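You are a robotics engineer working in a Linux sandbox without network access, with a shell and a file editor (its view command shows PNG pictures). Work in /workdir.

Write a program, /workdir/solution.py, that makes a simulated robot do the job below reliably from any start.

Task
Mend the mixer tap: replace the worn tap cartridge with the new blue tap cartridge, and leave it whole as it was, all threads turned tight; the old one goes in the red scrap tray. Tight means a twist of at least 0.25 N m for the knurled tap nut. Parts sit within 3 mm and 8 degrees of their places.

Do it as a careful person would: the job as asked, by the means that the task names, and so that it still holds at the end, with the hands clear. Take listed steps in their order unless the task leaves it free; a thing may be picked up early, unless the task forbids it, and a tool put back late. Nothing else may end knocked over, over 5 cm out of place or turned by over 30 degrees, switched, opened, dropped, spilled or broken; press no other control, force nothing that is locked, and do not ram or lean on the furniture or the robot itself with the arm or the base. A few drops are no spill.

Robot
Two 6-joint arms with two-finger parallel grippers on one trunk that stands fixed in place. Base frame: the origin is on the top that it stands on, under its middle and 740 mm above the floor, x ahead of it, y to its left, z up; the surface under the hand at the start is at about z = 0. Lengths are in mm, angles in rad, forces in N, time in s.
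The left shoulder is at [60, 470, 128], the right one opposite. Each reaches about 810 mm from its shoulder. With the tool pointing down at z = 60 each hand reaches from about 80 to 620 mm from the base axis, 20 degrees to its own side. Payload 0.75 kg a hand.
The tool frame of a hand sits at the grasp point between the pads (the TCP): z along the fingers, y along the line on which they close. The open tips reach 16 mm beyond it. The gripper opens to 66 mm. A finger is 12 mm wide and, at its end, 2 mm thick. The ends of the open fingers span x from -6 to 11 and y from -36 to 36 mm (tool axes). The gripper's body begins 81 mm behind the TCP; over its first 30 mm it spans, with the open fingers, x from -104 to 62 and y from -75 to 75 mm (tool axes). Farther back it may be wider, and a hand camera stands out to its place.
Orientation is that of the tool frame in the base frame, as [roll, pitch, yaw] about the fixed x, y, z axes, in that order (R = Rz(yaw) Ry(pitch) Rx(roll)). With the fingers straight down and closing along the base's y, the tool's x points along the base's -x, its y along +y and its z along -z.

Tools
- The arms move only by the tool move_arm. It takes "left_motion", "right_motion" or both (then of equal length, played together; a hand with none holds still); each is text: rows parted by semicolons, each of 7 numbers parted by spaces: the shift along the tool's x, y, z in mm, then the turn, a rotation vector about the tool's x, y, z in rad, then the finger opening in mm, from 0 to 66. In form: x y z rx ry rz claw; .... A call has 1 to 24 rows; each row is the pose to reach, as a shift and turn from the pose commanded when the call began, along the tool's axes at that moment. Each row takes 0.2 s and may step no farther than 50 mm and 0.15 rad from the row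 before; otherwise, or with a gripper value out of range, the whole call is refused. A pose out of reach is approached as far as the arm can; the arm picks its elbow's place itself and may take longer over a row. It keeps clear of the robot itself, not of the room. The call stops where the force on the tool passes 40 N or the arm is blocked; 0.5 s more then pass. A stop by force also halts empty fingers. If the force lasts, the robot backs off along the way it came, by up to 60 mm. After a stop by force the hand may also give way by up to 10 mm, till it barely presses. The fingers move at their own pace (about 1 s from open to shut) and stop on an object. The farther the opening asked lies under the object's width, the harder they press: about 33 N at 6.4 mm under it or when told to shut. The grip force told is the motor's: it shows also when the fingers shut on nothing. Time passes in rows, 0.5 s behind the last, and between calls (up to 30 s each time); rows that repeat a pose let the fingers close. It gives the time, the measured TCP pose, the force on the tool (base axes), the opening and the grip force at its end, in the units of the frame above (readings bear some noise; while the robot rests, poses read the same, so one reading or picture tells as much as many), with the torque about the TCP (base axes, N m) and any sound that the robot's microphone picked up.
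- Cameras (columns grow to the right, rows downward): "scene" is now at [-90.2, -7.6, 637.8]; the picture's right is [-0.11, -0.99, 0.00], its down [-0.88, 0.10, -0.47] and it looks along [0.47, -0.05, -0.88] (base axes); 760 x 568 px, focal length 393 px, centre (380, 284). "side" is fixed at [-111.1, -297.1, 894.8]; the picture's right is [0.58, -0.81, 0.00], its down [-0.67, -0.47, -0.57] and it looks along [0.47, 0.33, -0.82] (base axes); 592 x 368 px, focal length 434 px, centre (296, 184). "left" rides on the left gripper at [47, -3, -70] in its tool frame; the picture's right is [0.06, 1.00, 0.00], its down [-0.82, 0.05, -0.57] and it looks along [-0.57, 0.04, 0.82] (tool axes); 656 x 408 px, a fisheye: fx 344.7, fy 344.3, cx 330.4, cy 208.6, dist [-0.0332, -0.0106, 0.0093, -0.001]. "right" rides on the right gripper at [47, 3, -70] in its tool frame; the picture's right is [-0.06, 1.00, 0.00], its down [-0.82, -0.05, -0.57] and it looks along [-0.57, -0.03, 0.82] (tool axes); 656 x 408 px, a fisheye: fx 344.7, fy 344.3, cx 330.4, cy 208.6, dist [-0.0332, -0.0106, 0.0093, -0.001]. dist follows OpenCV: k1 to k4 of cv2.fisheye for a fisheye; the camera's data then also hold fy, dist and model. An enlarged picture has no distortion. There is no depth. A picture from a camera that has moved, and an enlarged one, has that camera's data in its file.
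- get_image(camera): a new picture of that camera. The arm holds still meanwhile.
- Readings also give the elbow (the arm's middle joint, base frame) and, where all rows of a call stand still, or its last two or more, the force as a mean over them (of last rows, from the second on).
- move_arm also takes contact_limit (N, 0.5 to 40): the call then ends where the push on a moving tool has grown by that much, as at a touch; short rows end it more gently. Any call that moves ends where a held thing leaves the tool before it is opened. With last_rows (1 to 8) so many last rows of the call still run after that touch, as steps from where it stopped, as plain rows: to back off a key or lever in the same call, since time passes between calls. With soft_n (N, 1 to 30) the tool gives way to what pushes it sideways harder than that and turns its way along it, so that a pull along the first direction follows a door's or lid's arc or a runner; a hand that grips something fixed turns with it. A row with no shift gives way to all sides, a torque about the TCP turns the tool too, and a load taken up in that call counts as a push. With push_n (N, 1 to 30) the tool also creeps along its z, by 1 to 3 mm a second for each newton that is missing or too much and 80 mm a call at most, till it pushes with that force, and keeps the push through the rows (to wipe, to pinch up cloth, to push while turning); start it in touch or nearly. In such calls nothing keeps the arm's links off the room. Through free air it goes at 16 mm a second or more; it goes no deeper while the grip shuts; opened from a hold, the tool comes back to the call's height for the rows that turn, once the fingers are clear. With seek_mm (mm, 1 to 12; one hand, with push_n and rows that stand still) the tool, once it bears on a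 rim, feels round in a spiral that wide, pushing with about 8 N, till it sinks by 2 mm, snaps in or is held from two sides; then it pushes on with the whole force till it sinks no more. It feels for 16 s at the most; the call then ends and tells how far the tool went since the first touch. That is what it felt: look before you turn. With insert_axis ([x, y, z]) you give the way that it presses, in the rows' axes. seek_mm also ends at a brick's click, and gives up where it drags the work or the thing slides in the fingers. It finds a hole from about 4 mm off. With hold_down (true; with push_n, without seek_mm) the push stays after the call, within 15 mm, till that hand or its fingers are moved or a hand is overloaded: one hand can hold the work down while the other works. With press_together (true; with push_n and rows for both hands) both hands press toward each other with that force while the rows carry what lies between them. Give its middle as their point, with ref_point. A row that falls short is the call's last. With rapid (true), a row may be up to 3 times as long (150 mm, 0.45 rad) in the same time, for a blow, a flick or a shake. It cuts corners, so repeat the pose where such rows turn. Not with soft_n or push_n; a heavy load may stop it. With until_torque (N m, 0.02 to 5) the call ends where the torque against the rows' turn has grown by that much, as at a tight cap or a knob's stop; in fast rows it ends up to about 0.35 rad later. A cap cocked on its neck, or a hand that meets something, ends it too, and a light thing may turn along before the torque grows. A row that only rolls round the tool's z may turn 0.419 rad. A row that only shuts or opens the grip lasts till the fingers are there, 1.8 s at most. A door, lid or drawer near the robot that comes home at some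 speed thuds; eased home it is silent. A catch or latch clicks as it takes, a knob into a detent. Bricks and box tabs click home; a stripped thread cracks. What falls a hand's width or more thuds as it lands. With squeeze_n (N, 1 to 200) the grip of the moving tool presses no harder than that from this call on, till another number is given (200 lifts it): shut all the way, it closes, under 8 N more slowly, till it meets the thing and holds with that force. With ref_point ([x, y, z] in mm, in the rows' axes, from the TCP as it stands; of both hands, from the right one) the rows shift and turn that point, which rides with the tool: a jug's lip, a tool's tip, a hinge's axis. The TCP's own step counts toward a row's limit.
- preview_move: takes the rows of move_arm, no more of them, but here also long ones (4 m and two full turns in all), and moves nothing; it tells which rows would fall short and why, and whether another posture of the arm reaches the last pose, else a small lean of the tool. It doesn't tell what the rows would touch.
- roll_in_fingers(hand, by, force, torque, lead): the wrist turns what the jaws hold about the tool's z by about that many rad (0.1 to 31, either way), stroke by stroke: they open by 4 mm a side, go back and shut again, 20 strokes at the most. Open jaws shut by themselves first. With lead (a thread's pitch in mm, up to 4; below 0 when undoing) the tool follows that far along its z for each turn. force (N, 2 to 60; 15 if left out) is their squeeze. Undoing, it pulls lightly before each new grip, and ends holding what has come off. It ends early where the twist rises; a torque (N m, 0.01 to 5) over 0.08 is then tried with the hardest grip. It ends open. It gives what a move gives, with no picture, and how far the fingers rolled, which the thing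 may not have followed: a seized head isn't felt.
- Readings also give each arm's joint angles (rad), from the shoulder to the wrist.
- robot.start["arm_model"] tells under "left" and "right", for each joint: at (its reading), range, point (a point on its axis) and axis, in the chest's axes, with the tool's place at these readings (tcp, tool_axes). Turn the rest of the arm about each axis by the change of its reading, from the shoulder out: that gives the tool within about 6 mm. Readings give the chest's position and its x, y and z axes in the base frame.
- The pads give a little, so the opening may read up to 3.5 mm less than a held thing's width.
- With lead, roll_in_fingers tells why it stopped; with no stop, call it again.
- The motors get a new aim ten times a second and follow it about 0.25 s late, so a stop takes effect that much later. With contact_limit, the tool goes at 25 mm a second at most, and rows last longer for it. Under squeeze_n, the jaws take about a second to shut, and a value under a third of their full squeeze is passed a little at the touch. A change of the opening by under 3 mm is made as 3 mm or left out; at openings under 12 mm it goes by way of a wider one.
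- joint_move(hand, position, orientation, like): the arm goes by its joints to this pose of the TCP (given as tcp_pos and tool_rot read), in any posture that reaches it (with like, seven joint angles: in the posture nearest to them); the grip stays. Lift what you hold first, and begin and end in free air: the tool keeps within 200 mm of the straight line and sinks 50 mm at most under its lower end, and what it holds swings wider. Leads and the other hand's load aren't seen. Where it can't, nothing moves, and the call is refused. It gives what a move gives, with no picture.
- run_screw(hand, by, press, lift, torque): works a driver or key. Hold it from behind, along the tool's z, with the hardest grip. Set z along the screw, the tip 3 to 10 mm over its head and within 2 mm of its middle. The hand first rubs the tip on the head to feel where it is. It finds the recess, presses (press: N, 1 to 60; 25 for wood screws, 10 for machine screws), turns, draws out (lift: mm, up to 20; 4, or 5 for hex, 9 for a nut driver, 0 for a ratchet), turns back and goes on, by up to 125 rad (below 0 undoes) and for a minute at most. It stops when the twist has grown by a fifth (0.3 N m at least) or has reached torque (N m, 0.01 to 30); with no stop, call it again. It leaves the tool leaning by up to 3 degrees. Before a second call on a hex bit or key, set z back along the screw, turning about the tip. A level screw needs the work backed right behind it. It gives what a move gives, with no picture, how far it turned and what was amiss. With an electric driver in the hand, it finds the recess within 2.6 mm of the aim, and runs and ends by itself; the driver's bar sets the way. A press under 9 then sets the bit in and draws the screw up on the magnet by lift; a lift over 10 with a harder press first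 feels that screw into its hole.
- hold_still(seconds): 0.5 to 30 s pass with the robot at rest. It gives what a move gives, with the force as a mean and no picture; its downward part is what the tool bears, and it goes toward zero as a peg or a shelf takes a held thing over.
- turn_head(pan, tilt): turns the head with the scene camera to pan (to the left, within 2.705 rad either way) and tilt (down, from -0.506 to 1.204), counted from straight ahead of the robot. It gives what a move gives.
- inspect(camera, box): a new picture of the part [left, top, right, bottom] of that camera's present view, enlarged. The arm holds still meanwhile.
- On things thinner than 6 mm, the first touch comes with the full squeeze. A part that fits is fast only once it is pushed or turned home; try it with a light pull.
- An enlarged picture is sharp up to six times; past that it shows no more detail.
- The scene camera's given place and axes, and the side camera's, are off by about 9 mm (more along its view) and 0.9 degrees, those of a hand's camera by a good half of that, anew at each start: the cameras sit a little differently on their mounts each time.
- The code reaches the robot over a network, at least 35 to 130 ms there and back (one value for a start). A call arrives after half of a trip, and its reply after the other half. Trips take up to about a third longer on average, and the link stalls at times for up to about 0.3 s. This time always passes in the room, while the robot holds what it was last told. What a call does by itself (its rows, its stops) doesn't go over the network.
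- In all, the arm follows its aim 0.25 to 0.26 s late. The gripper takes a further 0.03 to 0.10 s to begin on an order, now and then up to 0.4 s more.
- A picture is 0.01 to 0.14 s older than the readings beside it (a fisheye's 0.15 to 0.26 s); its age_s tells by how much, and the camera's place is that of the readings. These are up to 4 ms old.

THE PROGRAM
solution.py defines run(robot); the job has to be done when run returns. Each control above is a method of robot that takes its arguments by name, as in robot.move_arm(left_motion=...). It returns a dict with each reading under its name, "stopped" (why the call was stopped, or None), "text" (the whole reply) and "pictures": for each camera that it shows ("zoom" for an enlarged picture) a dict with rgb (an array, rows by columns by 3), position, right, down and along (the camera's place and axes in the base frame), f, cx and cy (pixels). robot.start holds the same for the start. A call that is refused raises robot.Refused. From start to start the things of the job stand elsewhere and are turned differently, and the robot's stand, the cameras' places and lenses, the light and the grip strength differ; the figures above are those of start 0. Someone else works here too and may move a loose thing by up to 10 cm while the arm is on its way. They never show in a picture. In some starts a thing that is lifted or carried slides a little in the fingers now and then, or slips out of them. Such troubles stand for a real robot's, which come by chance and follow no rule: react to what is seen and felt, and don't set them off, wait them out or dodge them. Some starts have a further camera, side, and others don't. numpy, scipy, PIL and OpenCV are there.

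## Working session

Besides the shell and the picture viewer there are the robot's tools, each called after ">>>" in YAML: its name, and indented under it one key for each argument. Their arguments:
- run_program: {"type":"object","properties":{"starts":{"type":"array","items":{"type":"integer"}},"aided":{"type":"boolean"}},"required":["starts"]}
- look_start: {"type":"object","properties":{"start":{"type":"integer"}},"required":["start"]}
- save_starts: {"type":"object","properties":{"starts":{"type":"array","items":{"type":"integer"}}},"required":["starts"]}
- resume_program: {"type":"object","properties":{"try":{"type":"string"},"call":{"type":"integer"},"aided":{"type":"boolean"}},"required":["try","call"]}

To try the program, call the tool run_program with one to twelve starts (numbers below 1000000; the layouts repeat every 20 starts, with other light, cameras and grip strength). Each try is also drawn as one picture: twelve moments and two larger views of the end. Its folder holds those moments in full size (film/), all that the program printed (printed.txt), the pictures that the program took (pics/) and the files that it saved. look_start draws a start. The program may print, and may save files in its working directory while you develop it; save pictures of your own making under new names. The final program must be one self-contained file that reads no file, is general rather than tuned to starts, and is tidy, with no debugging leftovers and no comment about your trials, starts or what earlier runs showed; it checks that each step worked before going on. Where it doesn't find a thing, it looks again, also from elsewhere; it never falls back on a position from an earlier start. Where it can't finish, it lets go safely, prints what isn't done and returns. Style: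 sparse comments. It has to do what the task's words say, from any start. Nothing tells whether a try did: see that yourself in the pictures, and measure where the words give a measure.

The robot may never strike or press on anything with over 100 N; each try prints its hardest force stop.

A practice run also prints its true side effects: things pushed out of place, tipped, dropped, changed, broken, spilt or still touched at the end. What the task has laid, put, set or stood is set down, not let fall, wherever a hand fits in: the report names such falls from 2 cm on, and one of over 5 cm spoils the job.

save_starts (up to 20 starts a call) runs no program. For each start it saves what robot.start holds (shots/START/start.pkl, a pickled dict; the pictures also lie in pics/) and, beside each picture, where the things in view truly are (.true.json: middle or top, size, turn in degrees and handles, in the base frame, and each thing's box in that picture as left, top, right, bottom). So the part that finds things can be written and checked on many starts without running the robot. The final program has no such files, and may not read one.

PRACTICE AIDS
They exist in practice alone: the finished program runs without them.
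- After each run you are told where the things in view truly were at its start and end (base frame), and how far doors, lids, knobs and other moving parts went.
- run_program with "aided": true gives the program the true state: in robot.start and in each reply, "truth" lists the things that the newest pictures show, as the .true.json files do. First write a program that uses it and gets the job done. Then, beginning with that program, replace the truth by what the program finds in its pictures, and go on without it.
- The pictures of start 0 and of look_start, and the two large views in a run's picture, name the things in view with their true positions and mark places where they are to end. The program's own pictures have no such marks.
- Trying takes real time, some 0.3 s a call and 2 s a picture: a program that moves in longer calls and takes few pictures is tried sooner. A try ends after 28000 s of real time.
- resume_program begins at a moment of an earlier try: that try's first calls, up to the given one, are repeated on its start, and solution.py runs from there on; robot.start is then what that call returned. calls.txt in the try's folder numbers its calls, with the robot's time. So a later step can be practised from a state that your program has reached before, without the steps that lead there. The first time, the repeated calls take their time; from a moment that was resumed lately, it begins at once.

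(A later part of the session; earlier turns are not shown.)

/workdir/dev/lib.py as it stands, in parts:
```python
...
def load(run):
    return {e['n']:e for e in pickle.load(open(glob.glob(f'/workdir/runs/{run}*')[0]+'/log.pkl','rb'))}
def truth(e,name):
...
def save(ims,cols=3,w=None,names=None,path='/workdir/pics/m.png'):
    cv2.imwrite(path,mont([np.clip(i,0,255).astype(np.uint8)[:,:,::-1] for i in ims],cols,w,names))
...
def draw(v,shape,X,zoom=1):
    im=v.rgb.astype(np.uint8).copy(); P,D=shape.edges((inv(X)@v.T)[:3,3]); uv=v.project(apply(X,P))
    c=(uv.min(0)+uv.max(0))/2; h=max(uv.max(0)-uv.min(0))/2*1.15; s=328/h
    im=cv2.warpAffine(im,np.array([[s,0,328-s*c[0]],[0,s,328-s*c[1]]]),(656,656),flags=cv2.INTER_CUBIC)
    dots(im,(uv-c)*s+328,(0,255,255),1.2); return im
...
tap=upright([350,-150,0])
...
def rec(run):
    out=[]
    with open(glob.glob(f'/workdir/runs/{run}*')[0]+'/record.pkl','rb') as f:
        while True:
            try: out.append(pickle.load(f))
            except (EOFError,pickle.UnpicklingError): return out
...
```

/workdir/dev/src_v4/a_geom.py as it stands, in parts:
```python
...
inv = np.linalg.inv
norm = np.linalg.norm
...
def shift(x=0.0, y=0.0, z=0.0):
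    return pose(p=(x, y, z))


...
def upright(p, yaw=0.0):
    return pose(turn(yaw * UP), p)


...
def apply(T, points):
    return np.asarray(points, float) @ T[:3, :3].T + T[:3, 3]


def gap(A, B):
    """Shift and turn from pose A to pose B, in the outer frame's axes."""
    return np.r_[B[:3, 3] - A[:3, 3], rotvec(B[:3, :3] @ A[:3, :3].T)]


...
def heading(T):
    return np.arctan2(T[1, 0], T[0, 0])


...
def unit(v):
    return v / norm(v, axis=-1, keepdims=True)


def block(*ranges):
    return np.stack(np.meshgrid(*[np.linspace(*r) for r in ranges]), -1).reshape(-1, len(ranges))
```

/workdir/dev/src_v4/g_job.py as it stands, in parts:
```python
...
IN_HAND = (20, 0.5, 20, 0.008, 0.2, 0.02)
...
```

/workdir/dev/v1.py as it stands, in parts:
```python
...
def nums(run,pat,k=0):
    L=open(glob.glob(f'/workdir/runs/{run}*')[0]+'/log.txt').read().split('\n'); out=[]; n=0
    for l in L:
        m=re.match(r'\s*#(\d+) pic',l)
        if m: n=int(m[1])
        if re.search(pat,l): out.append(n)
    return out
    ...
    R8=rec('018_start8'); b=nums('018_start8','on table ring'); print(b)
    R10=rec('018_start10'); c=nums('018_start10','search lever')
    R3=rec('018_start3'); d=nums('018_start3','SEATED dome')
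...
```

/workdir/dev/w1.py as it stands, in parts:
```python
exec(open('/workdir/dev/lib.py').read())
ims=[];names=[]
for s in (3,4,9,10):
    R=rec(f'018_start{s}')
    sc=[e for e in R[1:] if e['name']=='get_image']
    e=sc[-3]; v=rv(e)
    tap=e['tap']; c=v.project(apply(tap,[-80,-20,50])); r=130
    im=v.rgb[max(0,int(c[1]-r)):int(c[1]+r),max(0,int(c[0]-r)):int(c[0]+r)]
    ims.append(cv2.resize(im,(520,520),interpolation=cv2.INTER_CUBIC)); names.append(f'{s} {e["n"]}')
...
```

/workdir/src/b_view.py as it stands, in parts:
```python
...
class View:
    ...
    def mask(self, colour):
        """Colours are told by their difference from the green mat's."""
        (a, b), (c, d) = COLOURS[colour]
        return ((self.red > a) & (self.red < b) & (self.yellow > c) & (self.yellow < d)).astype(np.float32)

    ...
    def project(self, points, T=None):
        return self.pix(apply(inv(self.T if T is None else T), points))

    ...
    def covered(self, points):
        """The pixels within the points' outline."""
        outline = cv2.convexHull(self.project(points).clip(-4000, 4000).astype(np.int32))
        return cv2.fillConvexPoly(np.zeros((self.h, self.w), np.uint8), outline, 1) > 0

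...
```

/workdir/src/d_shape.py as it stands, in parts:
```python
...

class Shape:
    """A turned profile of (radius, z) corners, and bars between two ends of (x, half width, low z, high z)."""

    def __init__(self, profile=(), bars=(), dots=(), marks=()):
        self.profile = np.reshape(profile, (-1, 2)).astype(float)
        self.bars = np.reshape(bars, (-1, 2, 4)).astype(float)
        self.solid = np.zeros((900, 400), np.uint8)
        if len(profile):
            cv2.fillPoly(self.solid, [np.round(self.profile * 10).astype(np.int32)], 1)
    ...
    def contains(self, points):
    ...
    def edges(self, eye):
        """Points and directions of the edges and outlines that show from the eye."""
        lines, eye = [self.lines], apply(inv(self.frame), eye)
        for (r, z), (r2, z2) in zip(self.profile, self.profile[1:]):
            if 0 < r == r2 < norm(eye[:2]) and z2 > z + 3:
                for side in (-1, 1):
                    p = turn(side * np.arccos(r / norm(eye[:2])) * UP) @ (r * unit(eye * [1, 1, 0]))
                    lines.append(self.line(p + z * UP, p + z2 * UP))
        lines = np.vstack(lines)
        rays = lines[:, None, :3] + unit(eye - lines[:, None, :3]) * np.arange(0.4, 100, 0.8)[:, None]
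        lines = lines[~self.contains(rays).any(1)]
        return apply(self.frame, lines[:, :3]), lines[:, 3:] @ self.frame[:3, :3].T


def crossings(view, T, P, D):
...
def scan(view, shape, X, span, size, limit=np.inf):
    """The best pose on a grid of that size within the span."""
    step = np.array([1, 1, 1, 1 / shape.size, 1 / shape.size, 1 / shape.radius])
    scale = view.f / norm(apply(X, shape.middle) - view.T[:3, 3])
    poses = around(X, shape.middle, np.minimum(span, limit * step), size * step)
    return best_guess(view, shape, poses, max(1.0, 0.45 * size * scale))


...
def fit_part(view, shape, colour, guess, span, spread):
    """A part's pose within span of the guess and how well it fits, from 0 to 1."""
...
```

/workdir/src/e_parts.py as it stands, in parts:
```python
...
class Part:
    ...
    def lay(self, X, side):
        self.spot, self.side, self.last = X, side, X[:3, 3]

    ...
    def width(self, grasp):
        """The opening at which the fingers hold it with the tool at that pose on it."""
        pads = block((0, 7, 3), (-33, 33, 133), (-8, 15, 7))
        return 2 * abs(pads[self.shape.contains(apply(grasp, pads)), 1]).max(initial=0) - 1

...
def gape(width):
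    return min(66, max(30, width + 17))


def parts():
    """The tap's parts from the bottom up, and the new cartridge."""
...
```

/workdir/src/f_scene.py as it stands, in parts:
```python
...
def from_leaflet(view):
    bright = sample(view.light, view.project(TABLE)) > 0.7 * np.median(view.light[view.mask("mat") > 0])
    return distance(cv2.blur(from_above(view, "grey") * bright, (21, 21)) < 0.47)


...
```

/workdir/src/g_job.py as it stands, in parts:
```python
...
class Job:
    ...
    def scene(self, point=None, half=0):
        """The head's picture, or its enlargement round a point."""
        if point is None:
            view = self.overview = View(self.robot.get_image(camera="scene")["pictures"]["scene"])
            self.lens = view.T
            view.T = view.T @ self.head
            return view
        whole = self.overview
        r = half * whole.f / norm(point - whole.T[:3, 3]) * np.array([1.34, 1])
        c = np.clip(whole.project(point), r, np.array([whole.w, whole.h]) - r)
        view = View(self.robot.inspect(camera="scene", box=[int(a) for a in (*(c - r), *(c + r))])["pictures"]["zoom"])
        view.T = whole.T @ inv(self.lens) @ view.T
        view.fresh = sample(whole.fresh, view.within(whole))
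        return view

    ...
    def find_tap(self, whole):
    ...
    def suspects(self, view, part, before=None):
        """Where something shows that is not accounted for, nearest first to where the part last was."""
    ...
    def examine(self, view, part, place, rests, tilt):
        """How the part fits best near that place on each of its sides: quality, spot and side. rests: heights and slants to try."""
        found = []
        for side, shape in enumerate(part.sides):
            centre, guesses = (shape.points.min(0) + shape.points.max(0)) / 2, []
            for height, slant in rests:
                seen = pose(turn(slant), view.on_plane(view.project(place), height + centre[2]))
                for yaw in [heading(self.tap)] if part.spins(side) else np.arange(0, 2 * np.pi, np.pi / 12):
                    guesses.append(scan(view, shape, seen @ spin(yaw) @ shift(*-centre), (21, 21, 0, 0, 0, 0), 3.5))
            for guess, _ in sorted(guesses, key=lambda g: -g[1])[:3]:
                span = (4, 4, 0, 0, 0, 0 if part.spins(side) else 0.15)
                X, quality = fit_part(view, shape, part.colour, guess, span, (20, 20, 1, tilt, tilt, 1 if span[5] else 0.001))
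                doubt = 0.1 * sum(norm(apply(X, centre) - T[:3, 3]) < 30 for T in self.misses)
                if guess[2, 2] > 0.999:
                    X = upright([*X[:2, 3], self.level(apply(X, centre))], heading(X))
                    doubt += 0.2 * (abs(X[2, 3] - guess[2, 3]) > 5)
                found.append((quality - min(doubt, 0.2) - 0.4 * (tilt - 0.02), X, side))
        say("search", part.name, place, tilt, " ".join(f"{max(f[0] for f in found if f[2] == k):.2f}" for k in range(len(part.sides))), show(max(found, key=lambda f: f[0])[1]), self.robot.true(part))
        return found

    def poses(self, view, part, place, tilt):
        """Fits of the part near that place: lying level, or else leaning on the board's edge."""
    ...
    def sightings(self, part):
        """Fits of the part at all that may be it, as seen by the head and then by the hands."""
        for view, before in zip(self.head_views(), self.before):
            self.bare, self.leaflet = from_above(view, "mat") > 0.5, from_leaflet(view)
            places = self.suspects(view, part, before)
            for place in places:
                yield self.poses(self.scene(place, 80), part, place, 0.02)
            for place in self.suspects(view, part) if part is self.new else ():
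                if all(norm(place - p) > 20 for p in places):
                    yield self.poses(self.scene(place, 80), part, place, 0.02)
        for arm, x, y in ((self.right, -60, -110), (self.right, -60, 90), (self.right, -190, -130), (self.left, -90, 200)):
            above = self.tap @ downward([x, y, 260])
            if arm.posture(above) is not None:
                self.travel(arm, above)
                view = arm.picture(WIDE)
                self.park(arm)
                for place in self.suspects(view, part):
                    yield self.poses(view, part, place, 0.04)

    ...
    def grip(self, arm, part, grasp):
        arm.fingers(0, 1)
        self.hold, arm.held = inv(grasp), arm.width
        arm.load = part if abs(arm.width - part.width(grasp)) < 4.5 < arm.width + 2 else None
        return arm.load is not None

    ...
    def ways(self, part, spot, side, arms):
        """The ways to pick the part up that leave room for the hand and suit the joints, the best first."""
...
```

```bash
cd /workdir && python - <<'P'
def sub(f,a,b):
    s=open(f).read(); assert s.count(a)==1,(f,a,s.count(a)); open(f,'w').write(s.replace(a,b))
G='src/g_job.py'
sub('src/e_parts.py',".max(initial=0) - 1",".max(initial=0)")
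sub('src/e_parts.py',"max(30, width + 17)","max(30, width + 16)")
sub(G,'''        self.hold, arm.held = inv(grasp), arm.width
        arm.load = part if abs(arm.width - part.width(grasp)) < 4.5 < arm.width + 2 else None''','''        self.hold, arm.held, width = inv(grasp), arm.width, part.width(grasp)
        arm.load = part if max(2.5, width - 5) < arm.width < width + 6.5 else None''')
sub(G,'''            places = self.suspects(view, part, before)
            for place in places:
                yield self.poses(self.scene(place, 80), part, place, 0.02)
            for place in self.suspects(view, part) if part is self.new else ():
                if all(norm(place - p) > 20 for p in places):
                    yield self.poses(self.scene(place, 80), part, place, 0.02)
''','''            for reference in (before, None) if part is self.new else (before,):
                for place in self.suspects(view, part, reference):
                    yield self.poses(self.scene(place, 80), part, place, 0.02)
''')
P
cat > dev/off.py <<'P'
# offline: replays a run up to a call with the run's own solution, then hands its state to the current code
exec(open('/workdir/dev/lib.py').read())
def show(T): return "[%.1f %.1f %.1f | %.1f %.1f %.1f]" % (*T[:3, 3], *np.degrees([T[0, 2], T[1, 2], np.arctan2(T[1, 0], T[0, 0])]))
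say=print
KEYS = {"lever": "mixer lever", "dome": "chrome dome", "ring": "hot limit ring", "nut": "knurled tap nut", "worn cartridge": "worn tap cartridge", "blue cartridge": "blue tap cartridge"}
def state(run,n):
    R=rec(run); st=R[0]; T={}
    for t in st['truth']:
        if 'centre' in t: T[t['name']]=t
    origin=np.array(T['chrome dome']['centre'])*[1,1,0]
    for e in R[1:n+1]:
        for t in e['reply'].get('truth') or []:
            if 'centre' in t: T[t['name']]=t
    class Rb:
        start=st
        def true(s,p,tap=None):
            t=T[KEYS[p.name]]; c=np.array(t['centre'])-origin+(0 if tap is not None else J.tap[:3,3])
            return "TRUE c=%.0f %.0f %.0f foot=%.0f yaw=%.0f tilt=%.0f" % (*c, t["foot_top_z"][0], (t["yaw"] + 270) % 360 - 180, t["tilt"])
    J=Job(Rb()); J.tap=R[n]['tap']; J.tray=J.tap@shift(-30,330)
    # head correction
    e=next(e for e in R[1:] if e['name']=='inspect' and e['kw']['camera']=='scene'); w=R[e['n']-1]
    J.robot.get_image=lambda **k:w['reply']; J.robot.inspect=lambda **k:e['reply']
    import io,contextlib
    with contextlib.redirect_stdout(io.StringIO()): J.find_tap(J.scene())
    return R,J,T,origin
def headview(J,e):
    J.robot.get_image=lambda **k:e['reply']; return J.scene()
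P
cat > dev/w3.py <<'P'
exec(open('/workdir/dev/off.py').read())
ims=[]
for run,pn,stack in (('018_start4','lever',4),('018_start10','lever',4),('018_start9','new',0)):
    log=open(glob.glob(f'/workdir/runs/{run}*')[0]+'/log.txt').read()
    i=log.index('RECOVER '+('blue' if pn=='new' else pn)); n=int(re.findall(r'#(\d+) pic \{\'camera\': \'scene\'\}',log[i:])[0])
    R,J,T,origin=state(run,n); part=getattr(J,pn); J.stack=J.stack[:stack]; part.last=J.tap[:3,3]
    first=[e for e in R[1:] if e['name']=='get_image'][2]
    before=headview(J,first); v=headview(J,R[n]); J.leaflet=from_leaflet(v)
    if pn=='new':
        for p in J.parts[1:5]:
            t=T[KEYS[p.name]]; c=(np.array(t['centre'])-origin)*[1,1,0]+J.tap[:3,3]
            p.lay(upright(c,heading(J.tap))@shift(34*(p is J.lever)),0)
    places=J.suspects(v,part,before); print(run,n,places)
    ims.append(v.rgb*(0.35+0.65*v.fresh[...,None]))
    zs=[e for e in R[n+1:n+8] if e['name']=='inspect' and e['kw']['camera']=='scene']
    allf=[]
    for place in places[:3]:
        uv=v.project(place); z=min(zs,key=lambda e:norm(np.reshape(e['kw']['box'],(2,2)).mean(0)-uv))
        J.robot.inspect=lambda **k:z['reply']; zv=J.scene(place,80); t=time.time()
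        allf+=[(*f,zv) for f in J.poses(zv,part,place,0.02)]; print(round(time.time()-t,1))
    q,X,side,zv=max(allf,key=lambda f:f[0]); ims.append(draw(zv,part.sides[side],X))
    t=time.time()
    for w in itertools.islice(J.ways(part,X,side,(J.right,J.left)),2): print(w.arm.side,side,w.side,show(w.spot@w.grasp),w.opening)
    print('ways',round(time.time()-t,1))
save(ims,2,600)
P
python dev/w3.py 2>&1 | cut -c1-220
```

```text
018_start4 43 [array([-12.25, -52.85,  20.  ])]
search lever [-12.25 -52.85  20.  ] 0.02 0.34 0.35 0.43 0.56 0.47 [-29.8 -29.5 0.0 | 0.0 0.0 164.7] TRUE c=-4 -66 15 foot=-4 yaw=-104 tilt=90
6.5
ways 0.1
018_start10 423 [array([ 189.93, -157.94,   20.  ]), array([ 131.2, -152. ,   20. ]), array([  99.18, -152.58,   20.  ]), array([ 114.85, -291.73,   20.  ]), array([157.49, 215.81,  20.  ])]
search lever [ 189.93 -157.94   20.  ] 0.02 0.07 0.10 0.00 0.12 0.14 [127.6 -168.9 18.0 | 0.0 0.0 -167.2] TRUE c=105 -145 51 foot=0 yaw=93 tilt=90
search lever [ 189.93 -157.94   20.  ] 0.15 -0.05 0.01 -0.05 -0.05 0.07 [132.7 -156.9 8.5 | -2.8 -14.9 -175.0] TRUE c=105 -145 51 foot=0 yaw=93 tilt=90
15.7
search lever [ 131.2 -152.    20. ] 0.02 0.00 0.30 0.00 0.20 0.21 [104.9 -160.4 0.0 | 0.0 0.0 93.9] TRUE c=105 -145 51 foot=0 yaw=93 tilt=90
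search lever [ 131.2 -152.    20. ] 0.15 0.10 0.12 0.19 0.12 0.16 [106.1 -157.3 3.2 | -8.4 5.5 1.2] TRUE c=105 -145 51 foot=0 yaw=93 tilt=90
19.0
search lever [  99.18 -152.58   20.  ] 0.02 0.16 0.30 0.14 0.21 0.20 [104.1 -160.0 0.0 | 0.0 0.0 91.9] TRUE c=105 -145 51 foot=0 yaw=93 tilt=90
search lever [  99.18 -152.58   20.  ] 0.15 0.03 0.11 0.09 0.17 0.22 [80.6 -161.9 4.9 | -17.9 8.4 -178.0] TRUE c=105 -145 51 foot=0 yaw=93 tilt=90
17.4
right 1 1 [103.5 -144.2 93.0 | -1.0 29.9 -88.1] 40.0
right 1 1 [103.7 -150.2 89.3 | -1.0 29.9 91.9] 40.0
ways 0.1
018_start9 248 [array([ 245.53, -146.1 ,   20.  ]), array([ 178.82, -134.99,   20.  ]), array([393.3 , -35.23,  20.  ]), array([ 153.93, -141.86,   20.  ]), array([ 240.74, -189.2 ,   20.  ])]
search blue cartridge [ 245.53 -146.1    20.  ] 0.02 0.00 0.08 [192.4 -143.2 0.0 | 0.0 0.0 -29.2] TRUE c=159 -121 17 foot=-5 yaw=145 tilt=90
2.5
search blue cartridge [ 178.82 -134.99   20.  ] 0.02 0.24 0.54 [193.6 -145.7 0.0 | 0.0 0.0 146.5] TRUE c=159 -121 17 foot=-5 yaw=145 tilt=90
search blue cartridge [ 178.82 -134.99   20.  ] 0.15 0.19 0.53 [190.8 -138.7 5.6 | -6.7 -17.3 146.4] TRUE c=159 -121 17 foot=-5 yaw=145 tilt=90
5.6
search blue cartridge [393.3  -35.23  20.  ] 0.02 0.00 0.00 [369.3 -59.4 0.0 | 0.0 0.0 30.0] TRUE c=159 -121 17 foot=-5 yaw=145 tilt=90
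1.7
right 1 1 [184.0 -139.3 24.5 | 0.0 0.0 -33.5] 40.0
right 1 1 [189.9 -143.2 24.5 | 0.0 0.0 146.5] 40.0
ways 0.2
```

View /workdir/pics/m.png

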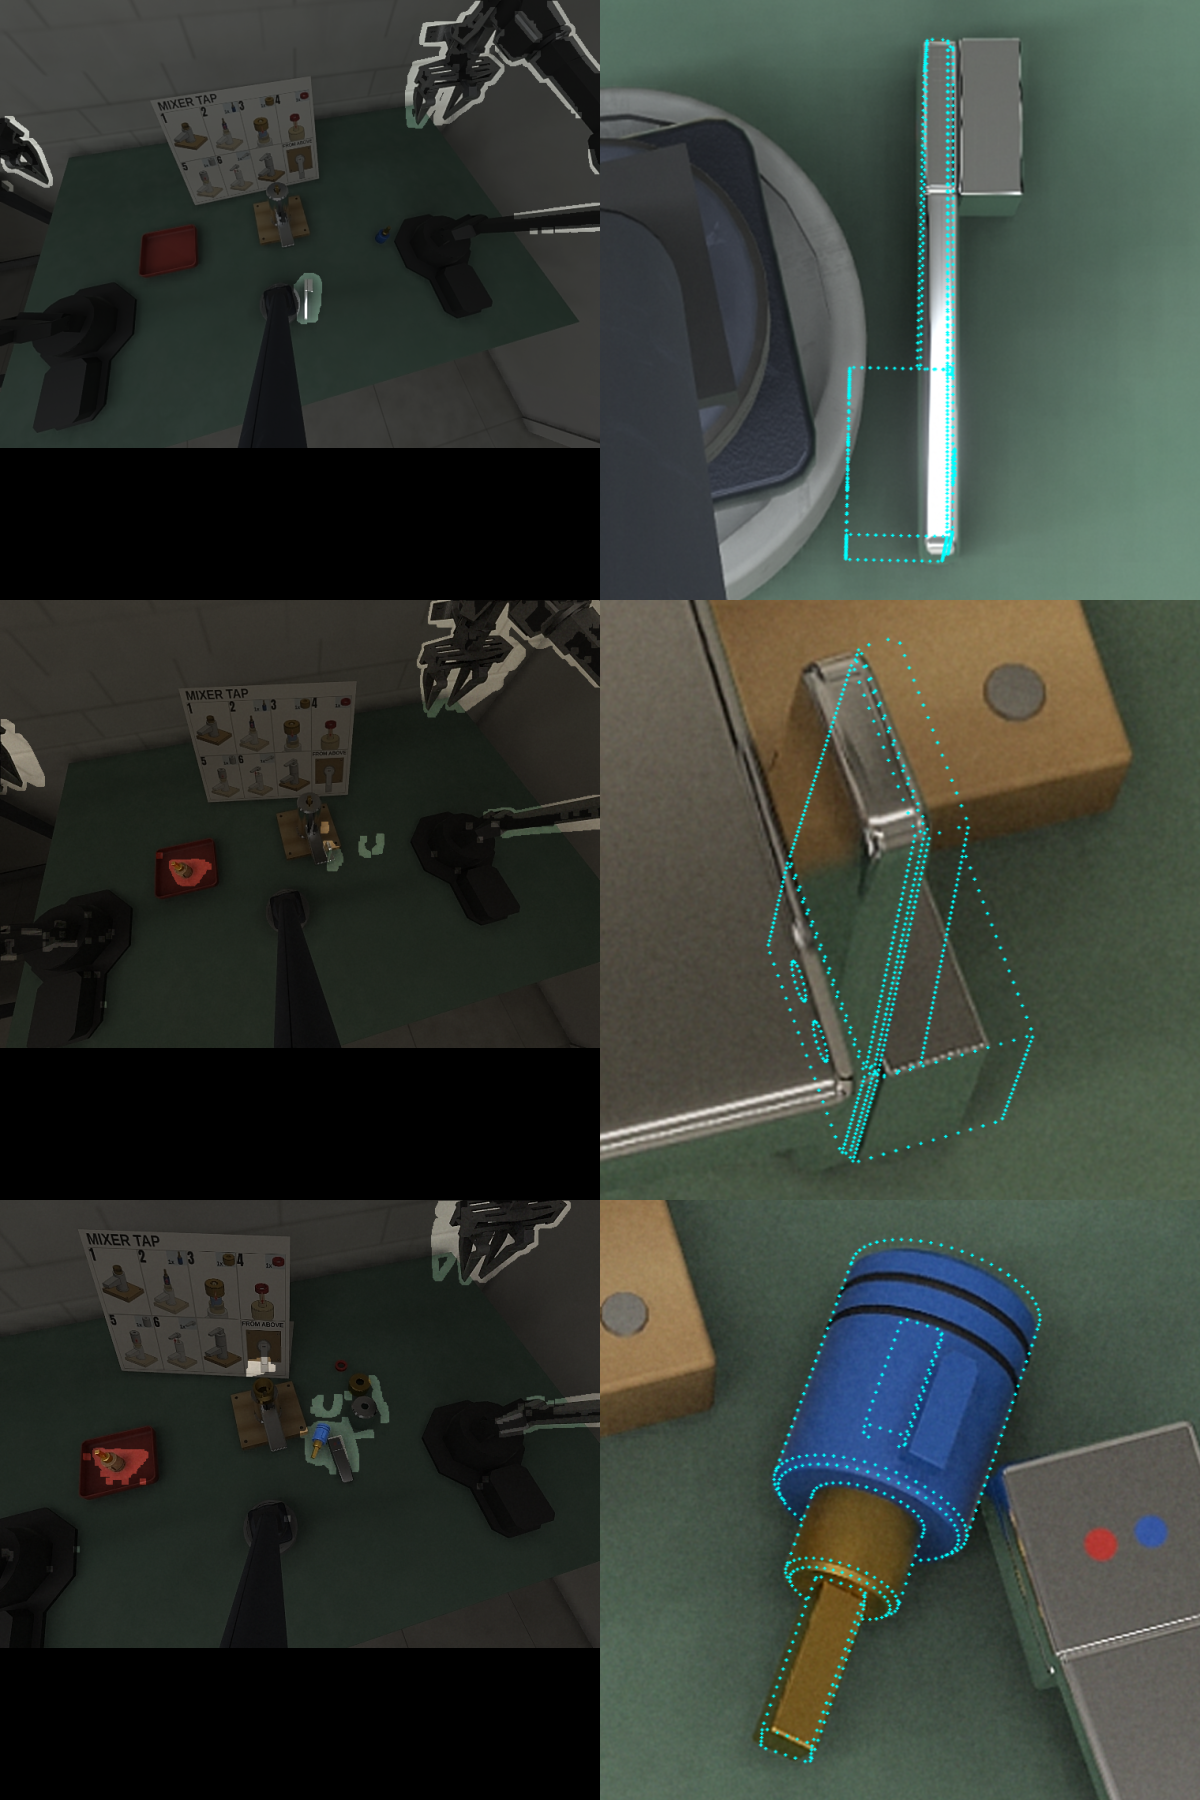

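```bash
cd /workdir && python - <<'P'
def sub(f,a,b):
    s=open(f).read(); assert s.count(a)==1,(f,a,s.count(a)); open(f,'w').write(s.replace(a,b))
G='src/g_job.py'
sub(G,'''        found = []
        for side, shape in enumerate(part.sides):
            centre, guesses''','''        found, own = [], view.mask(part.colour) * view.fresh * view.covered(place + block(*[(-45, 45, 2)] * 2, (0, 0, 1)))
        for side, shape in enumerate(part.sides):
            centre, guesses''')
sub(G,'''np.arange(0, 2 * np.pi, np.pi / 12):''','''np.arange(0, 2 * np.pi, 7 / norm(shape.points - centre, axis=1).max()):''')
sub(G,'''key=lambda g: -g[1])[:3]:
                span''','''key=lambda g: -g[1])[:4]:
                span''')
sub(G,'''                doubt = 0.1 * sum(''','''                quality *= 0.6 + 0.4 * own[view.covered(apply(X, 1.1 * shape.points - 0.1 * centre))].sum() / (own.sum() + 1)
                doubt = 0.1 * sum(''')
P
python dev/w3.py 2>&1 | cut -c1-220
```

```text
018_start4 43 [array([-12.25, -52.85,  20.  ])]
search lever [-12.25 -52.85  20.  ] 0.02 0.29 0.50 0.37 0.46 0.40 [-8.0 -72.0 0.0 | 0.0 0.0 78.2] TRUE c=-4 -66 15 foot=-4 yaw=-104 tilt=90
11.5
right 1 1 [-6.2 -63.6 59.3 | 8.4 40.2 78.2] 37.0
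right 1 1 [-6.2 -63.6 59.3 | 8.4 40.2 78.2] 43.0
ways 0.1
018_start10 423 [array([ 189.93, -157.94,   20.  ]), array([ 131.2, -152. ,   20. ]), array([  99.18, -152.58,   20.  ]), array([ 114.85, -291.73,   20.  ]), array([157.49, 215.81,  20.  ])]
search lever [ 189.93 -157.94   20.  ] 0.02 0.07 0.01 0.00 0.14 0.14 [123.1 -132.0 18.0 | 0.0 0.0 -177.0] TRUE c=105 -145 51 foot=0 yaw=93 tilt=90
search lever [ 189.93 -157.94   20.  ] 0.15 -0.05 0.05 -0.05 -0.05 0.10 [125.2 -158.4 6.2 | -1.3 -24.7 -176.5] TRUE c=105 -145 51 foot=0 yaw=93 tilt=90
26.6
search lever [ 131.2 -152.    20. ] 0.02 0.00 0.14 0.00 0.16 0.00 [134.3 -134.3 0.0 | 0.0 0.0 88.9] TRUE c=105 -145 51 foot=0 yaw=93 tilt=90
search lever [ 131.2 -152.    20. ] 0.15 0.07 0.08 0.19 0.12 0.22 [108.3 -162.7 4.1 | -14.4 7.1 -177.0] TRUE c=105 -145 51 foot=0 yaw=93 tilt=90
29.7
search lever [  99.18 -152.58   20.  ] 0.02 0.11 0.27 0.12 0.18 0.16 [110.0 -154.2 0.0 | 0.0 0.0 112.6] TRUE c=105 -145 51 foot=0 yaw=93 tilt=90
search lever [  99.18 -152.58   20.  ] 0.15 0.06 0.06 0.02 0.16 0.02 [134.2 -164.6 16.8 | -15.8 -0.6 -4.2] TRUE c=105 -145 51 foot=0 yaw=93 tilt=90
24.7
ways 0.1
018_start9 248 [array([ 245.53, -146.1 ,   20.  ]), array([ 178.82, -134.99,   20.  ]), array([393.3 , -35.23,  20.  ]), array([ 153.93, -141.86,   20.  ]), array([ 240.74, -189.2 ,   20.  ])]
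search blue cartridge [ 245.53 -146.1    20.  ] 0.02 0.00 0.10 [191.9 -144.6 0.0 | 0.0 0.0 -33.5] TRUE c=159 -121 17 foot=-5 yaw=145 tilt=90
3.4
search blue cartridge [ 178.82 -134.99   20.  ] 0.02 0.27 0.55 [193.6 -145.7 0.0 | 0.0 0.0 146.5] TRUE c=159 -121 17 foot=-5 yaw=145 tilt=90
search blue cartridge [ 178.82 -134.99   20.  ] 0.15 0.18 0.53 [190.6 -139.2 5.2 | -5.6 -15.6 146.4] TRUE c=159 -121 17 foot=-5 yaw=145 tilt=90
8.5
search blue cartridge [393.3  -35.23  20.  ] 0.02 0.00 0.00 [368.1 -61.6 0.0 | 0.0 0.0 119.2] TRUE c=159 -121 17 foot=-5 yaw=145 tilt=90
2.6
right 1 1 [184.0 -139.3 24.5 | 0.0 0.0 -33.5] 40.0
right 1 1 [189.9 -143.2 24.5 | 0.0 0.0 146.5] 40.0
ways 0.2
```

```bash
cd /workdir && cat > dev/w4.py <<'P'
exec(open('/workdir/dev/off.py').read())
ims=[]
for run,side,X0 in (('018_start4',3,upright([35,-48,0],np.radians(-15))),('018_start10',1,upright([104,-152,0],np.radians(93)))):
    log=open(glob.glob(f'/workdir/runs/{run}*')[0]+'/log.txt').read()
    i=log.index('RECOVER lever'); n=int(re.findall(r'#(\d+) pic \{\'camera\': \'scene\'\}',log[i:])[0])
    R,J,T,origin=state(run,n); part=J.lever
    v=headview(J,R[n]); z=R[n+1]; J.robot.inspect=lambda **k:z['reply']; zv=J.scene(X0[:3,3],80)
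    sh=part.sides[side]
    g,s=scan(zv,sh,X0,(10,10,0,0,0,0.1),1.5); print(s,show(g))
    X,q=fit_part(zv,sh,'grey',g,(4,4,0,0,0,.1),(20,20,1,.02,.02,1)); print(q,show(X))
    ims+=[draw(zv,sh,g),draw(zv,sh,X)]
save(ims,2,600)
P
python dev/w4.py
```

```text
0.0474781 [23.9 -50.9 0.0 | 0.0 -0.0 -9.3]
0.22598870056497175 [21.3 -46.1 -0.1 | 0.0 0.7 -5.1]
0.07126232 [101.6 -160.7 0.0 | -0.0 -0.0 90.1]
0.3106060606060606 [100.6 -160.7 -0.0 | 0.4 0.1 89.4]
```

View /workdir/pics/m.png

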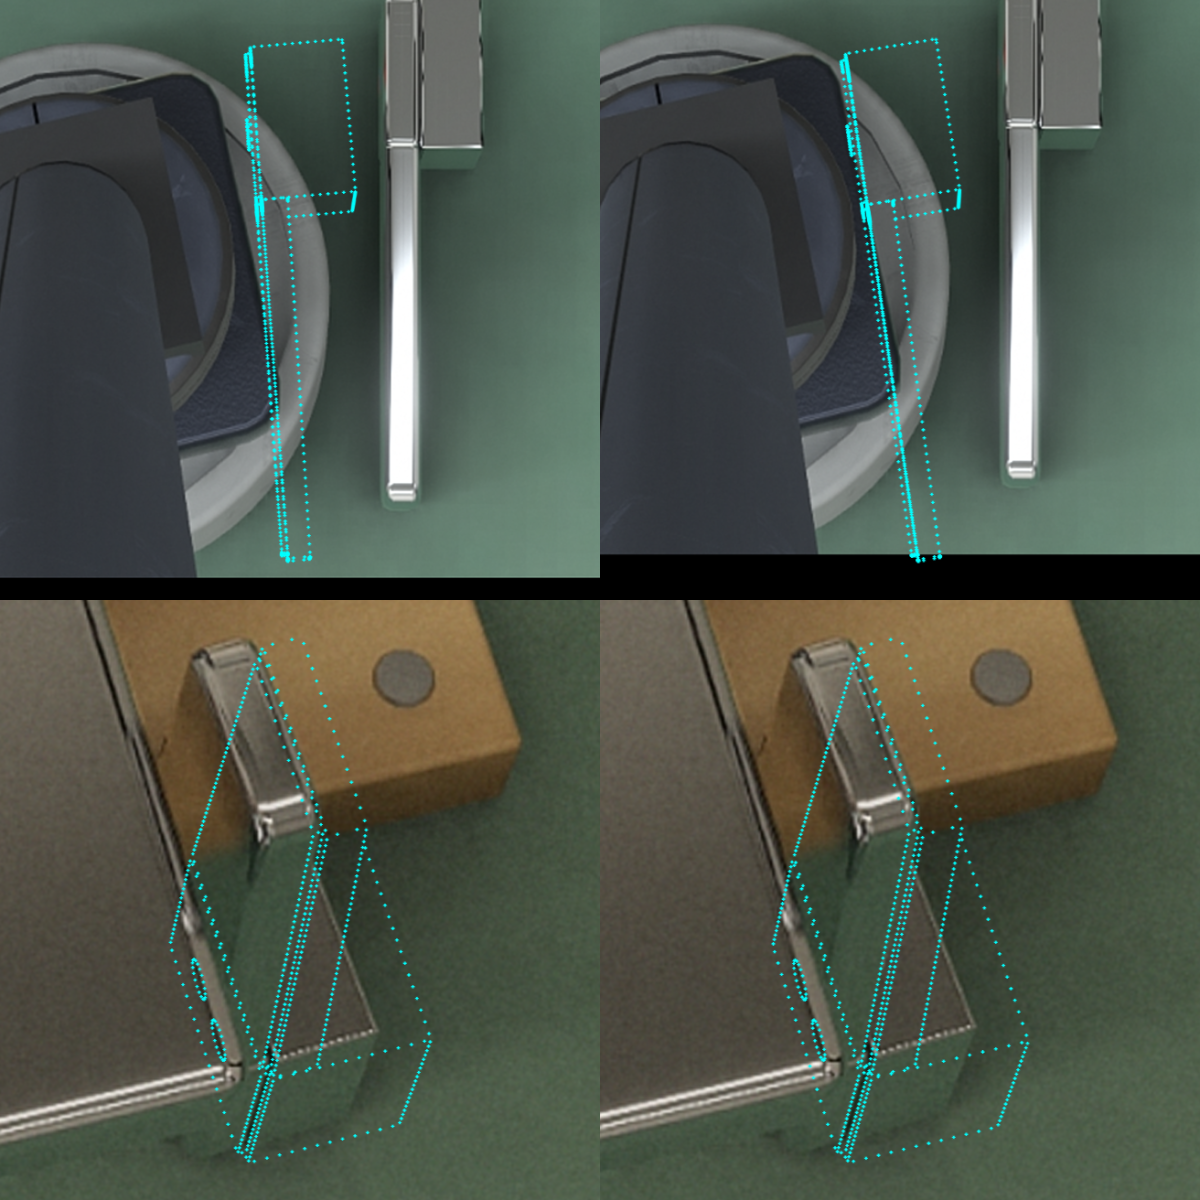

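```bash
cd /workdir && python - <<'P'
def sub(f,a,b):
    s=open(f).read(); assert s.count(a)==1,(f,a,s.count(a)); open(f,'w').write(s.replace(a,b))
sub('src/d_shape.py','''        lines = lines[~self.contains(rays).any(1)]
''','''        lines = lines[~self.contains(rays).any(1)]
        across = unit(lines[:, :3] - eye) @ np.linalg.svd(eye[None])[2][1:].T * norm(eye)
        lines = lines[np.sort(np.unique(np.round(across / THIN), axis=0, return_index=True)[1])]
''')
sub('src/d_shape.py','''class Shape:''','''THIN = 1.8
class Shape:''')
P
python dev/w3.py 2>&1 | grep -v "0.15 " | cut -c1-220
cat > dev/w5.py <<'P'
exec(open('/workdir/dev/off.py').read())
PP={p.name:p for p in parts()}
out=collections.defaultdict(list)
for run in ('016_start0','016_start2','016_start6','018_start11'):
    R=rec(run); L=open(glob.glob(f'/workdir/runs/{run}*')[0]+'/log.txt').read().split('\n'); n=0; done=set()
    for l in L:
        m=re.match(r'\s*#(\d+) ',l)
        if m: n=int(m[1])
        m=re.match(r'\s*in hand (.*?) \[.*?\] ([\d.]+)',l)
        if m and n not in done and float(m[2])>0.45 and 'camera' in R[n]['kw']:
            done.add(n); e=R[n]; v=rv(e); p=PP[m[1]]; res=[]
            for THIN in (0.01,1.8):
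                X,q=fit_part(v,p.shape,p.colour,e['T']@e['hold'],(3,0,3,0,.08,0),IN_HAND); res.append((X,q))
            d=gap(res[0][0],res[1][0]); out[p.name].append((res[0][1],res[1][1],norm(d[:2]),abs(d[2]),np.degrees(norm(d[3:]))))
    del R
for k,v in out.items():
    v=np.array(v); print(k,len(v),'min',v[:,:2].min(0),'mean',v.mean(0),'max',v[:,2:].max(0))
P
python dev/w5.py
```

```text
018_start4 43 [array([-12.25, -52.85,  20.  ])]
search lever [-12.25 -52.85  20.  ] 0.02 0.30 0.26 0.29 0.63 0.39 [25.8 -80.1 0.0 | 0.0 0.0 -14.6] TRUE c=-4 -66 15 foot=-4 yaw=-104 tilt=90
10.1
ways 0.1
018_start10 423 [array([ 189.93, -157.94,   20.  ]), array([ 131.2, -152. ,   20. ]), array([  99.18, -152.58,   20.  ]), array([ 114.85, -291.73,   20.  ]), array([157.49, 215.81,  20.  ])]
search lever [ 189.93 -157.94   20.  ] 0.02 0.00 0.07 0.00 0.00 0.12 [191.8 -128.1 18.0 | 0.0 0.0 -1.6] TRUE c=105 -145 51 foot=0 yaw=93 tilt=90
24.3
28.1
search lever [  99.18 -152.58   20.  ] 0.02 0.13 0.37 0.16 0.16 0.17 [104.3 -154.3 0.0 | 0.0 0.0 93.0] TRUE c=105 -145 51 foot=0 yaw=93 tilt=90
24.8
ways 0.1
018_start9 248 [array([ 245.53, -146.1 ,   20.  ]), array([ 178.82, -134.99,   20.  ]), array([393.3 , -35.23,  20.  ]), array([ 153.93, -141.86,   20.  ]), array([ 240.74, -189.2 ,   20.  ])]
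search blue cartridge [ 245.53 -146.1    20.  ] 0.02 0.00 0.12 [191.8 -144.6 0.0 | 0.0 0.0 -33.5] TRUE c=159 -121 17 foot=-5 yaw=145 tilt=90
3.3
search blue cartridge [ 178.82 -134.99   20.  ] 0.02 0.23 0.50 [194.1 -144.6 0.0 | 0.0 0.0 146.9] TRUE c=159 -121 17 foot=-5 yaw=145 tilt=90
7.6
search blue cartridge [393.3  -35.23  20.  ] 0.02 0.00 0.00 [368.6 -60.1 0.0 | 0.0 0.0 -140.0] TRUE c=159 -121 17 foot=-5 yaw=145 tilt=90
2.3
right 1 1 [184.5 -138.3 24.5 | 0.0 0.0 -33.1] 46.0
right 1 1 [184.5 -138.3 24.5 | 0.0 0.0 -33.1] 40.0
ways 0.2
lever 29 min [0.45 0.42] mean [0.58 0.59 0.67 0.98 1.08] max [2.63 4.59 6.03]
dome 31 min [0.54 0.59] mean [0.66 0.68 0.06 0.03 0.07] max [0.29 0.28 0.58]
ring 30 min [0.46 0.57] mean [0.75 0.76 0.13 0.19 0.15] max [0.71 0.45 0.34]
nut 32 min [0.46 0.49] mean [0.73 0.75 0.06 0.07 0.15] max [0.4  0.34 1.11]
worn cartridge 16 min [0.33 0.38] mean [0.64 0.66 0.64 0.7  0.56] max [6.58 3.32 3.58]
blue cartridge 22 min [0.57 0.56] mean [0.66 0.67 0.16 0.2  0.25] max [0.94 1.13 1.03]
```

```bash
cd /workdir && cat >> dev/w5.py <<'P'
P
python - <<'P'
s=open('/workdir/dev/w5.py').read()
s=s.replace("out=collections.defaultdict(list)","out=collections.defaultdict(list); bad=[]")
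s=s.replace("    del R","            if norm(d[:3])>1.5: bad.append((norm(d[:3]),run,n,p,v,res))\n    del R")
s+='''
ims=[];names=[]
for _,run,n,p,v,res in sorted(bad,key=lambda b:-b[0])[:6]:
    THIN=1.8
    for X,q in res: ims.append(draw(v,p.shape,X)); names.append(f'{run} {n} {q:.2f}')
save(ims,4,400,names); print(len(bad))
'''
open('/workdir/dev/w5.py','w').write(s)
P
python dev/w5.py | tail -1
```

```text
11
```

View /workdir/pics/m.png

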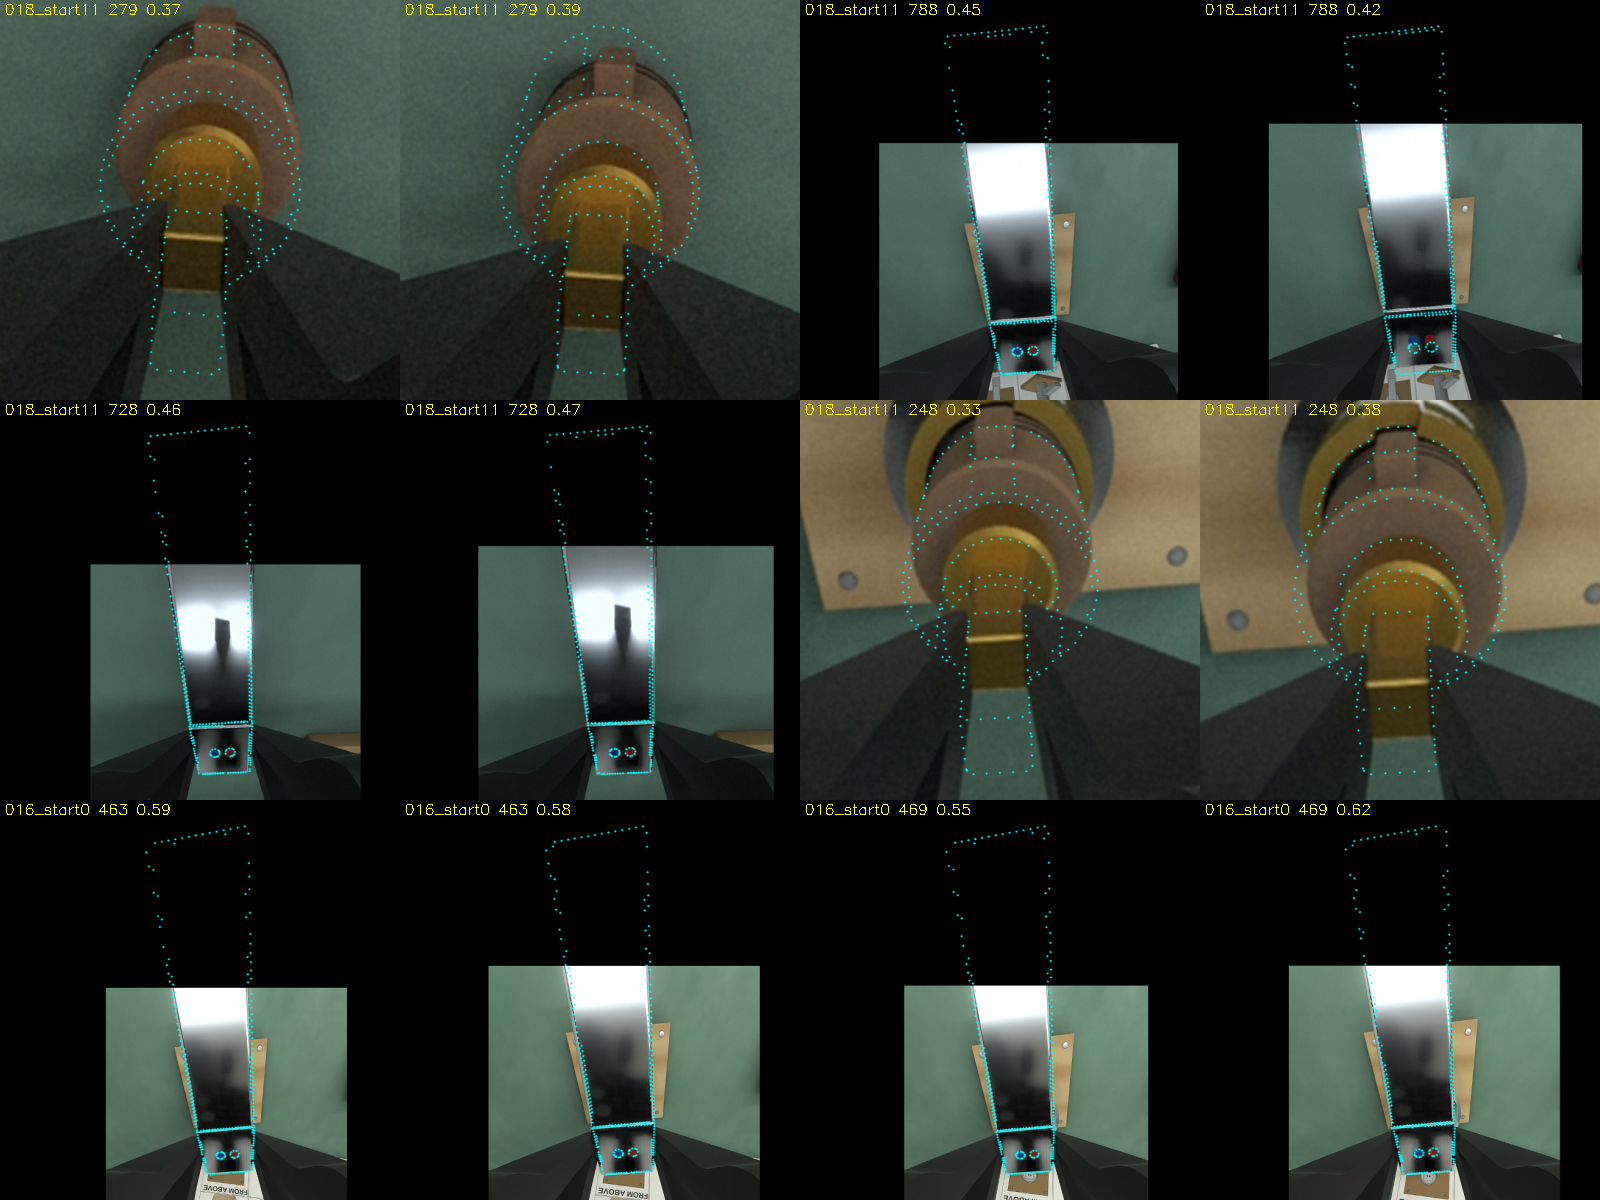

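```bash
cd /workdir && for r in 016_start0 016_start2 016_start6 018_start8 018_start11; do echo == $r; sed -n '/PUT ON lever/,$p' runs/$r/log.txt | grep "in hand\|lined\|pressed\|SEATED" | sed 's/  */ /g' | cut -c1-150 | tail -8; done
```

```text
== 016_start0
 in hand lever [-2.2 0.0 2.9 | 1.3 0.3 1.6] 0.51 at [-155.0 79.0 23.7 | -8.3 1.2 2.0] TRUE c=-190 79 26 foot=6 yaw=3 tilt=11
 in hand lever [-1.6 0.1 2.6 | 0.1 0.6 2.3] 0.59 at [-1.8 -0.6 211.6 | -1.0 -1.0 0.7] TRUE c=-36 -2 219 foot=206 yaw=1 tilt=3
 in hand lever [-1.5 0.1 2.3 | -0.0 0.6 2.2] 0.55 at [1.0 -0.2 187.8 | -0.1 0.3 -0.2] TRUE c=-34 0 195 foot=183 yaw=0 tilt=1
 lined up [0.2 -0.2 15.8 | 0.0 0.2 0.2]
 pressed [-0.1 0.2 2.5 | -1.3 -1.3 0.5] [ 0.1 -1.6 16.8]
 pressed [0.2 -0.2 1.1 | -1.5 -1.6 1.3] [-0.9 -2.7 18.9]
 in hand lever [-1.8 0.0 2.1 | 1.1 0.9 2.0] 0.57 at [-0.3 -0.0 167.8 | -0.4 -1.4 1.1] TRUE c=-35 0 178 foot=167 yaw=1 tilt=0
 SEATED lever [0.3 0.2 -0.2 | 1.5 -0.0 0.8] 0.66 TRUE c=-34 0 178 foot=167 yaw=1 tilt=0
== 016_start2
 in hand lever [-0.3 -0.3 1.2 | 0.2 -0.3 -0.1] 0.56 at [-135.1 -91.7 25.1 | -9.5 2.1 -0.6] TRUE c=-176 -87 31 foot=11 yaw=0 tilt=11
 in hand lever [-0.4 -0.3 1.2 | 0.3 -0.3 -0.1] 0.63 at [-0.8 -3.8 212.2 | 0.4 -0.7 -0.2] TRUE c=-36 -4 222 foot=210 yaw=0 tilt=2
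 in hand lever [-0.4 -0.4 1.2 | 0.3 -0.2 -0.1] 0.62 at [0.1 1.1 189.3 | -0.2 -0.3 0.1] TRUE c=-35 1 197 foot=185 yaw=1 tilt=2
 lined up [0.0 -1.6 15.5 | 0.2 0.5 -0.1]
 pressed [1.3 -0.4 0.7 | -0.3 -0.8 -0.1] [-1.4 -6.1 19.8]
 pressed [1.4 -0.4 0.5 | -0.3 -0.8 -0.1] [-1.7 -5.4 17. ]
 in hand lever [-0.0 -0.5 1.3 | 1.6 0.5 -0.0] 0.57 at [1.0 -0.7 166.3 | 1.0 -0.1 0.1] TRUE c=-34 0 178 foot=167 yaw=0 tilt=0
 SEATED lever [-0.1 -0.4 -0.0 | 1.8 0.2 0.1] 0.59 TRUE c=-34 0 178 foot=167 yaw=0 tilt=0
== 016_start6
 pressed [0.7 3.7 12.7 | -0.7 -2.4 0.3] [-1.5 -1.1 19.1]
 in hand lever [-0.1 0.2 0.4 | 0.0 -0.5 0.3] 0.61 at [0.8 3.8 179.9 | -0.7 -2.6 0.4] TRUE c=-35 4 189 foot=177 yaw=0 tilt=3
 in hand lever [-0.2 0.2 0.4 | 0.1 -0.6 0.2] 0.62 at [-0.3 -2.5 179.7 | 0.8 1.3 0.1] TRUE c=-35 -2 190 foot=179 yaw=0 tilt=2
 in hand lever [-0.1 0.1 0.5 | -0.1 -0.5 0.2] 0.65 at [-0.0 1.0 189.1 | -0.4 -0.2 -0.1] TRUE c=-35 1 199 foot=187 yaw=0 tilt=2
 lined up [-0.3 0.1 16.3 | 0.0 -0.3 -0.1]
 pressed [1.0 0.3 0.5 | 0.5 -1.0 2.3] [-7.4 -3.6 12. ]
 in hand lever [-0.0 0.1 0.3 | -0.0 -0.5 0.1] 0.58 at [1.2 0.0 167.8 | 0.5 -1.2 2.0] TRUE c=-34 -1 178 foot=167 yaw=2 tilt=1
 SEATED lever [0.8 -0.3 0.8 | -0.8 0.2 0.6] 0.59 TRUE c=-35 0 178 foot=164 yaw=1 tilt=3
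== 018_start8
 in hand lever [-0.4 0.1 0.6 | 0.1 -0.3 -0.4] 0.61 at [-59.4 -164.0 25.6 | -10.0 1.3 0.1] TRUE c=-94 -165 29 foot=9 yaw=-1 tilt=10
 in hand lever [-0.7 0.0 -0.1 | 1.2 -0.2 -0.6] 0.63 at [0.3 -0.7 209.9 | 0.7 -0.7 -0.2] TRUE c=-35 0 221 foot=210 yaw=0 tilt=1
 in hand lever [-0.7 -0.0 -0.2 | 1.3 -0.3 -0.6] 0.62 at [-0.3 -1.0 186.7 | 0.2 0.0 -0.2] TRUE c=-36 0 197 foot=185 yaw=0 tilt=1
 lined up [-0.5 -0.7 17.4 | -0.1 -0.0 0.0]
 pressed [0.6 -0.1 0.5 | -0.7 -1.3 -0.2] [-0.2 -2. 15.4]
 pressed [0.8 -0.1 -0.5 | -0.8 -1.8 -0.7] [-0.9 -3.1 16.7]
 in hand lever [-1.2 0.0 0.3 | 3.0 0.1 -0.3] 0.51 at [0.4 -0.2 167.2 | 0.8 -1.4 -0.3] TRUE c=-34 0 178 foot=167 yaw=0 tilt=0
 SEATED lever [-0.1 -0.3 -0.4 | 2.3 -0.2 -0.2] 0.65 TRUE c=-34 0 178 foot=167 yaw=0 tilt=0
== 018_start11
 in hand lever [2.5 -0.5 -2.3 | -0.7 0.5 -0.2] 0.45 at [5.3 -0.8 208.2 | 0.4 -0.3 -0.8] TRUE c=-32 0 219 foot=204 yaw=0 tilt=4
 in hand lever [1.8 -0.4 -1.2 | -3.5 0.4 0.0] 0.53 at [4.6 -0.7 209.3 | -2.3 -0.4 -0.6] TRUE c=-32 0 219 foot=204 yaw=0 tilt=4
 in hand lever [1.8 -0.6 -1.2 | -3.5 0.6 -0.1] 0.55 at [0.5 -0.4 190.6 | 0.1 -0.2 -0.0] TRUE c=-35 0 202 foot=189 yaw=0 tilt=2
 lined up [-0.5 -0.0 13.9 | 0.1 0.5 0.1]
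 pressed [0.9 -0.2 -0.8 | -0.4 -0.8 -0.2] [ 0.9 -0.9 17.8]
 pressed [1.2 -0.4 -1.8 | -0.5 -1.1 -0.3] [ 1.4 -0.3 19.6]
 in hand lever [1.7 -0.8 -0.8 | -1.8 1.5 -0.1] 0.52 at [1.0 -0.7 165.9 | 1.1 -0.2 -0.1] TRUE c=-34 0 178 foot=167 yaw=0 tilt=0
 SEATED lever [0.0 -0.5 -0.3 | 2.3 0.2 -0.1] 0.67 TRUE c=-34 0 178 foot=167 yaw=0 tilt=0
```

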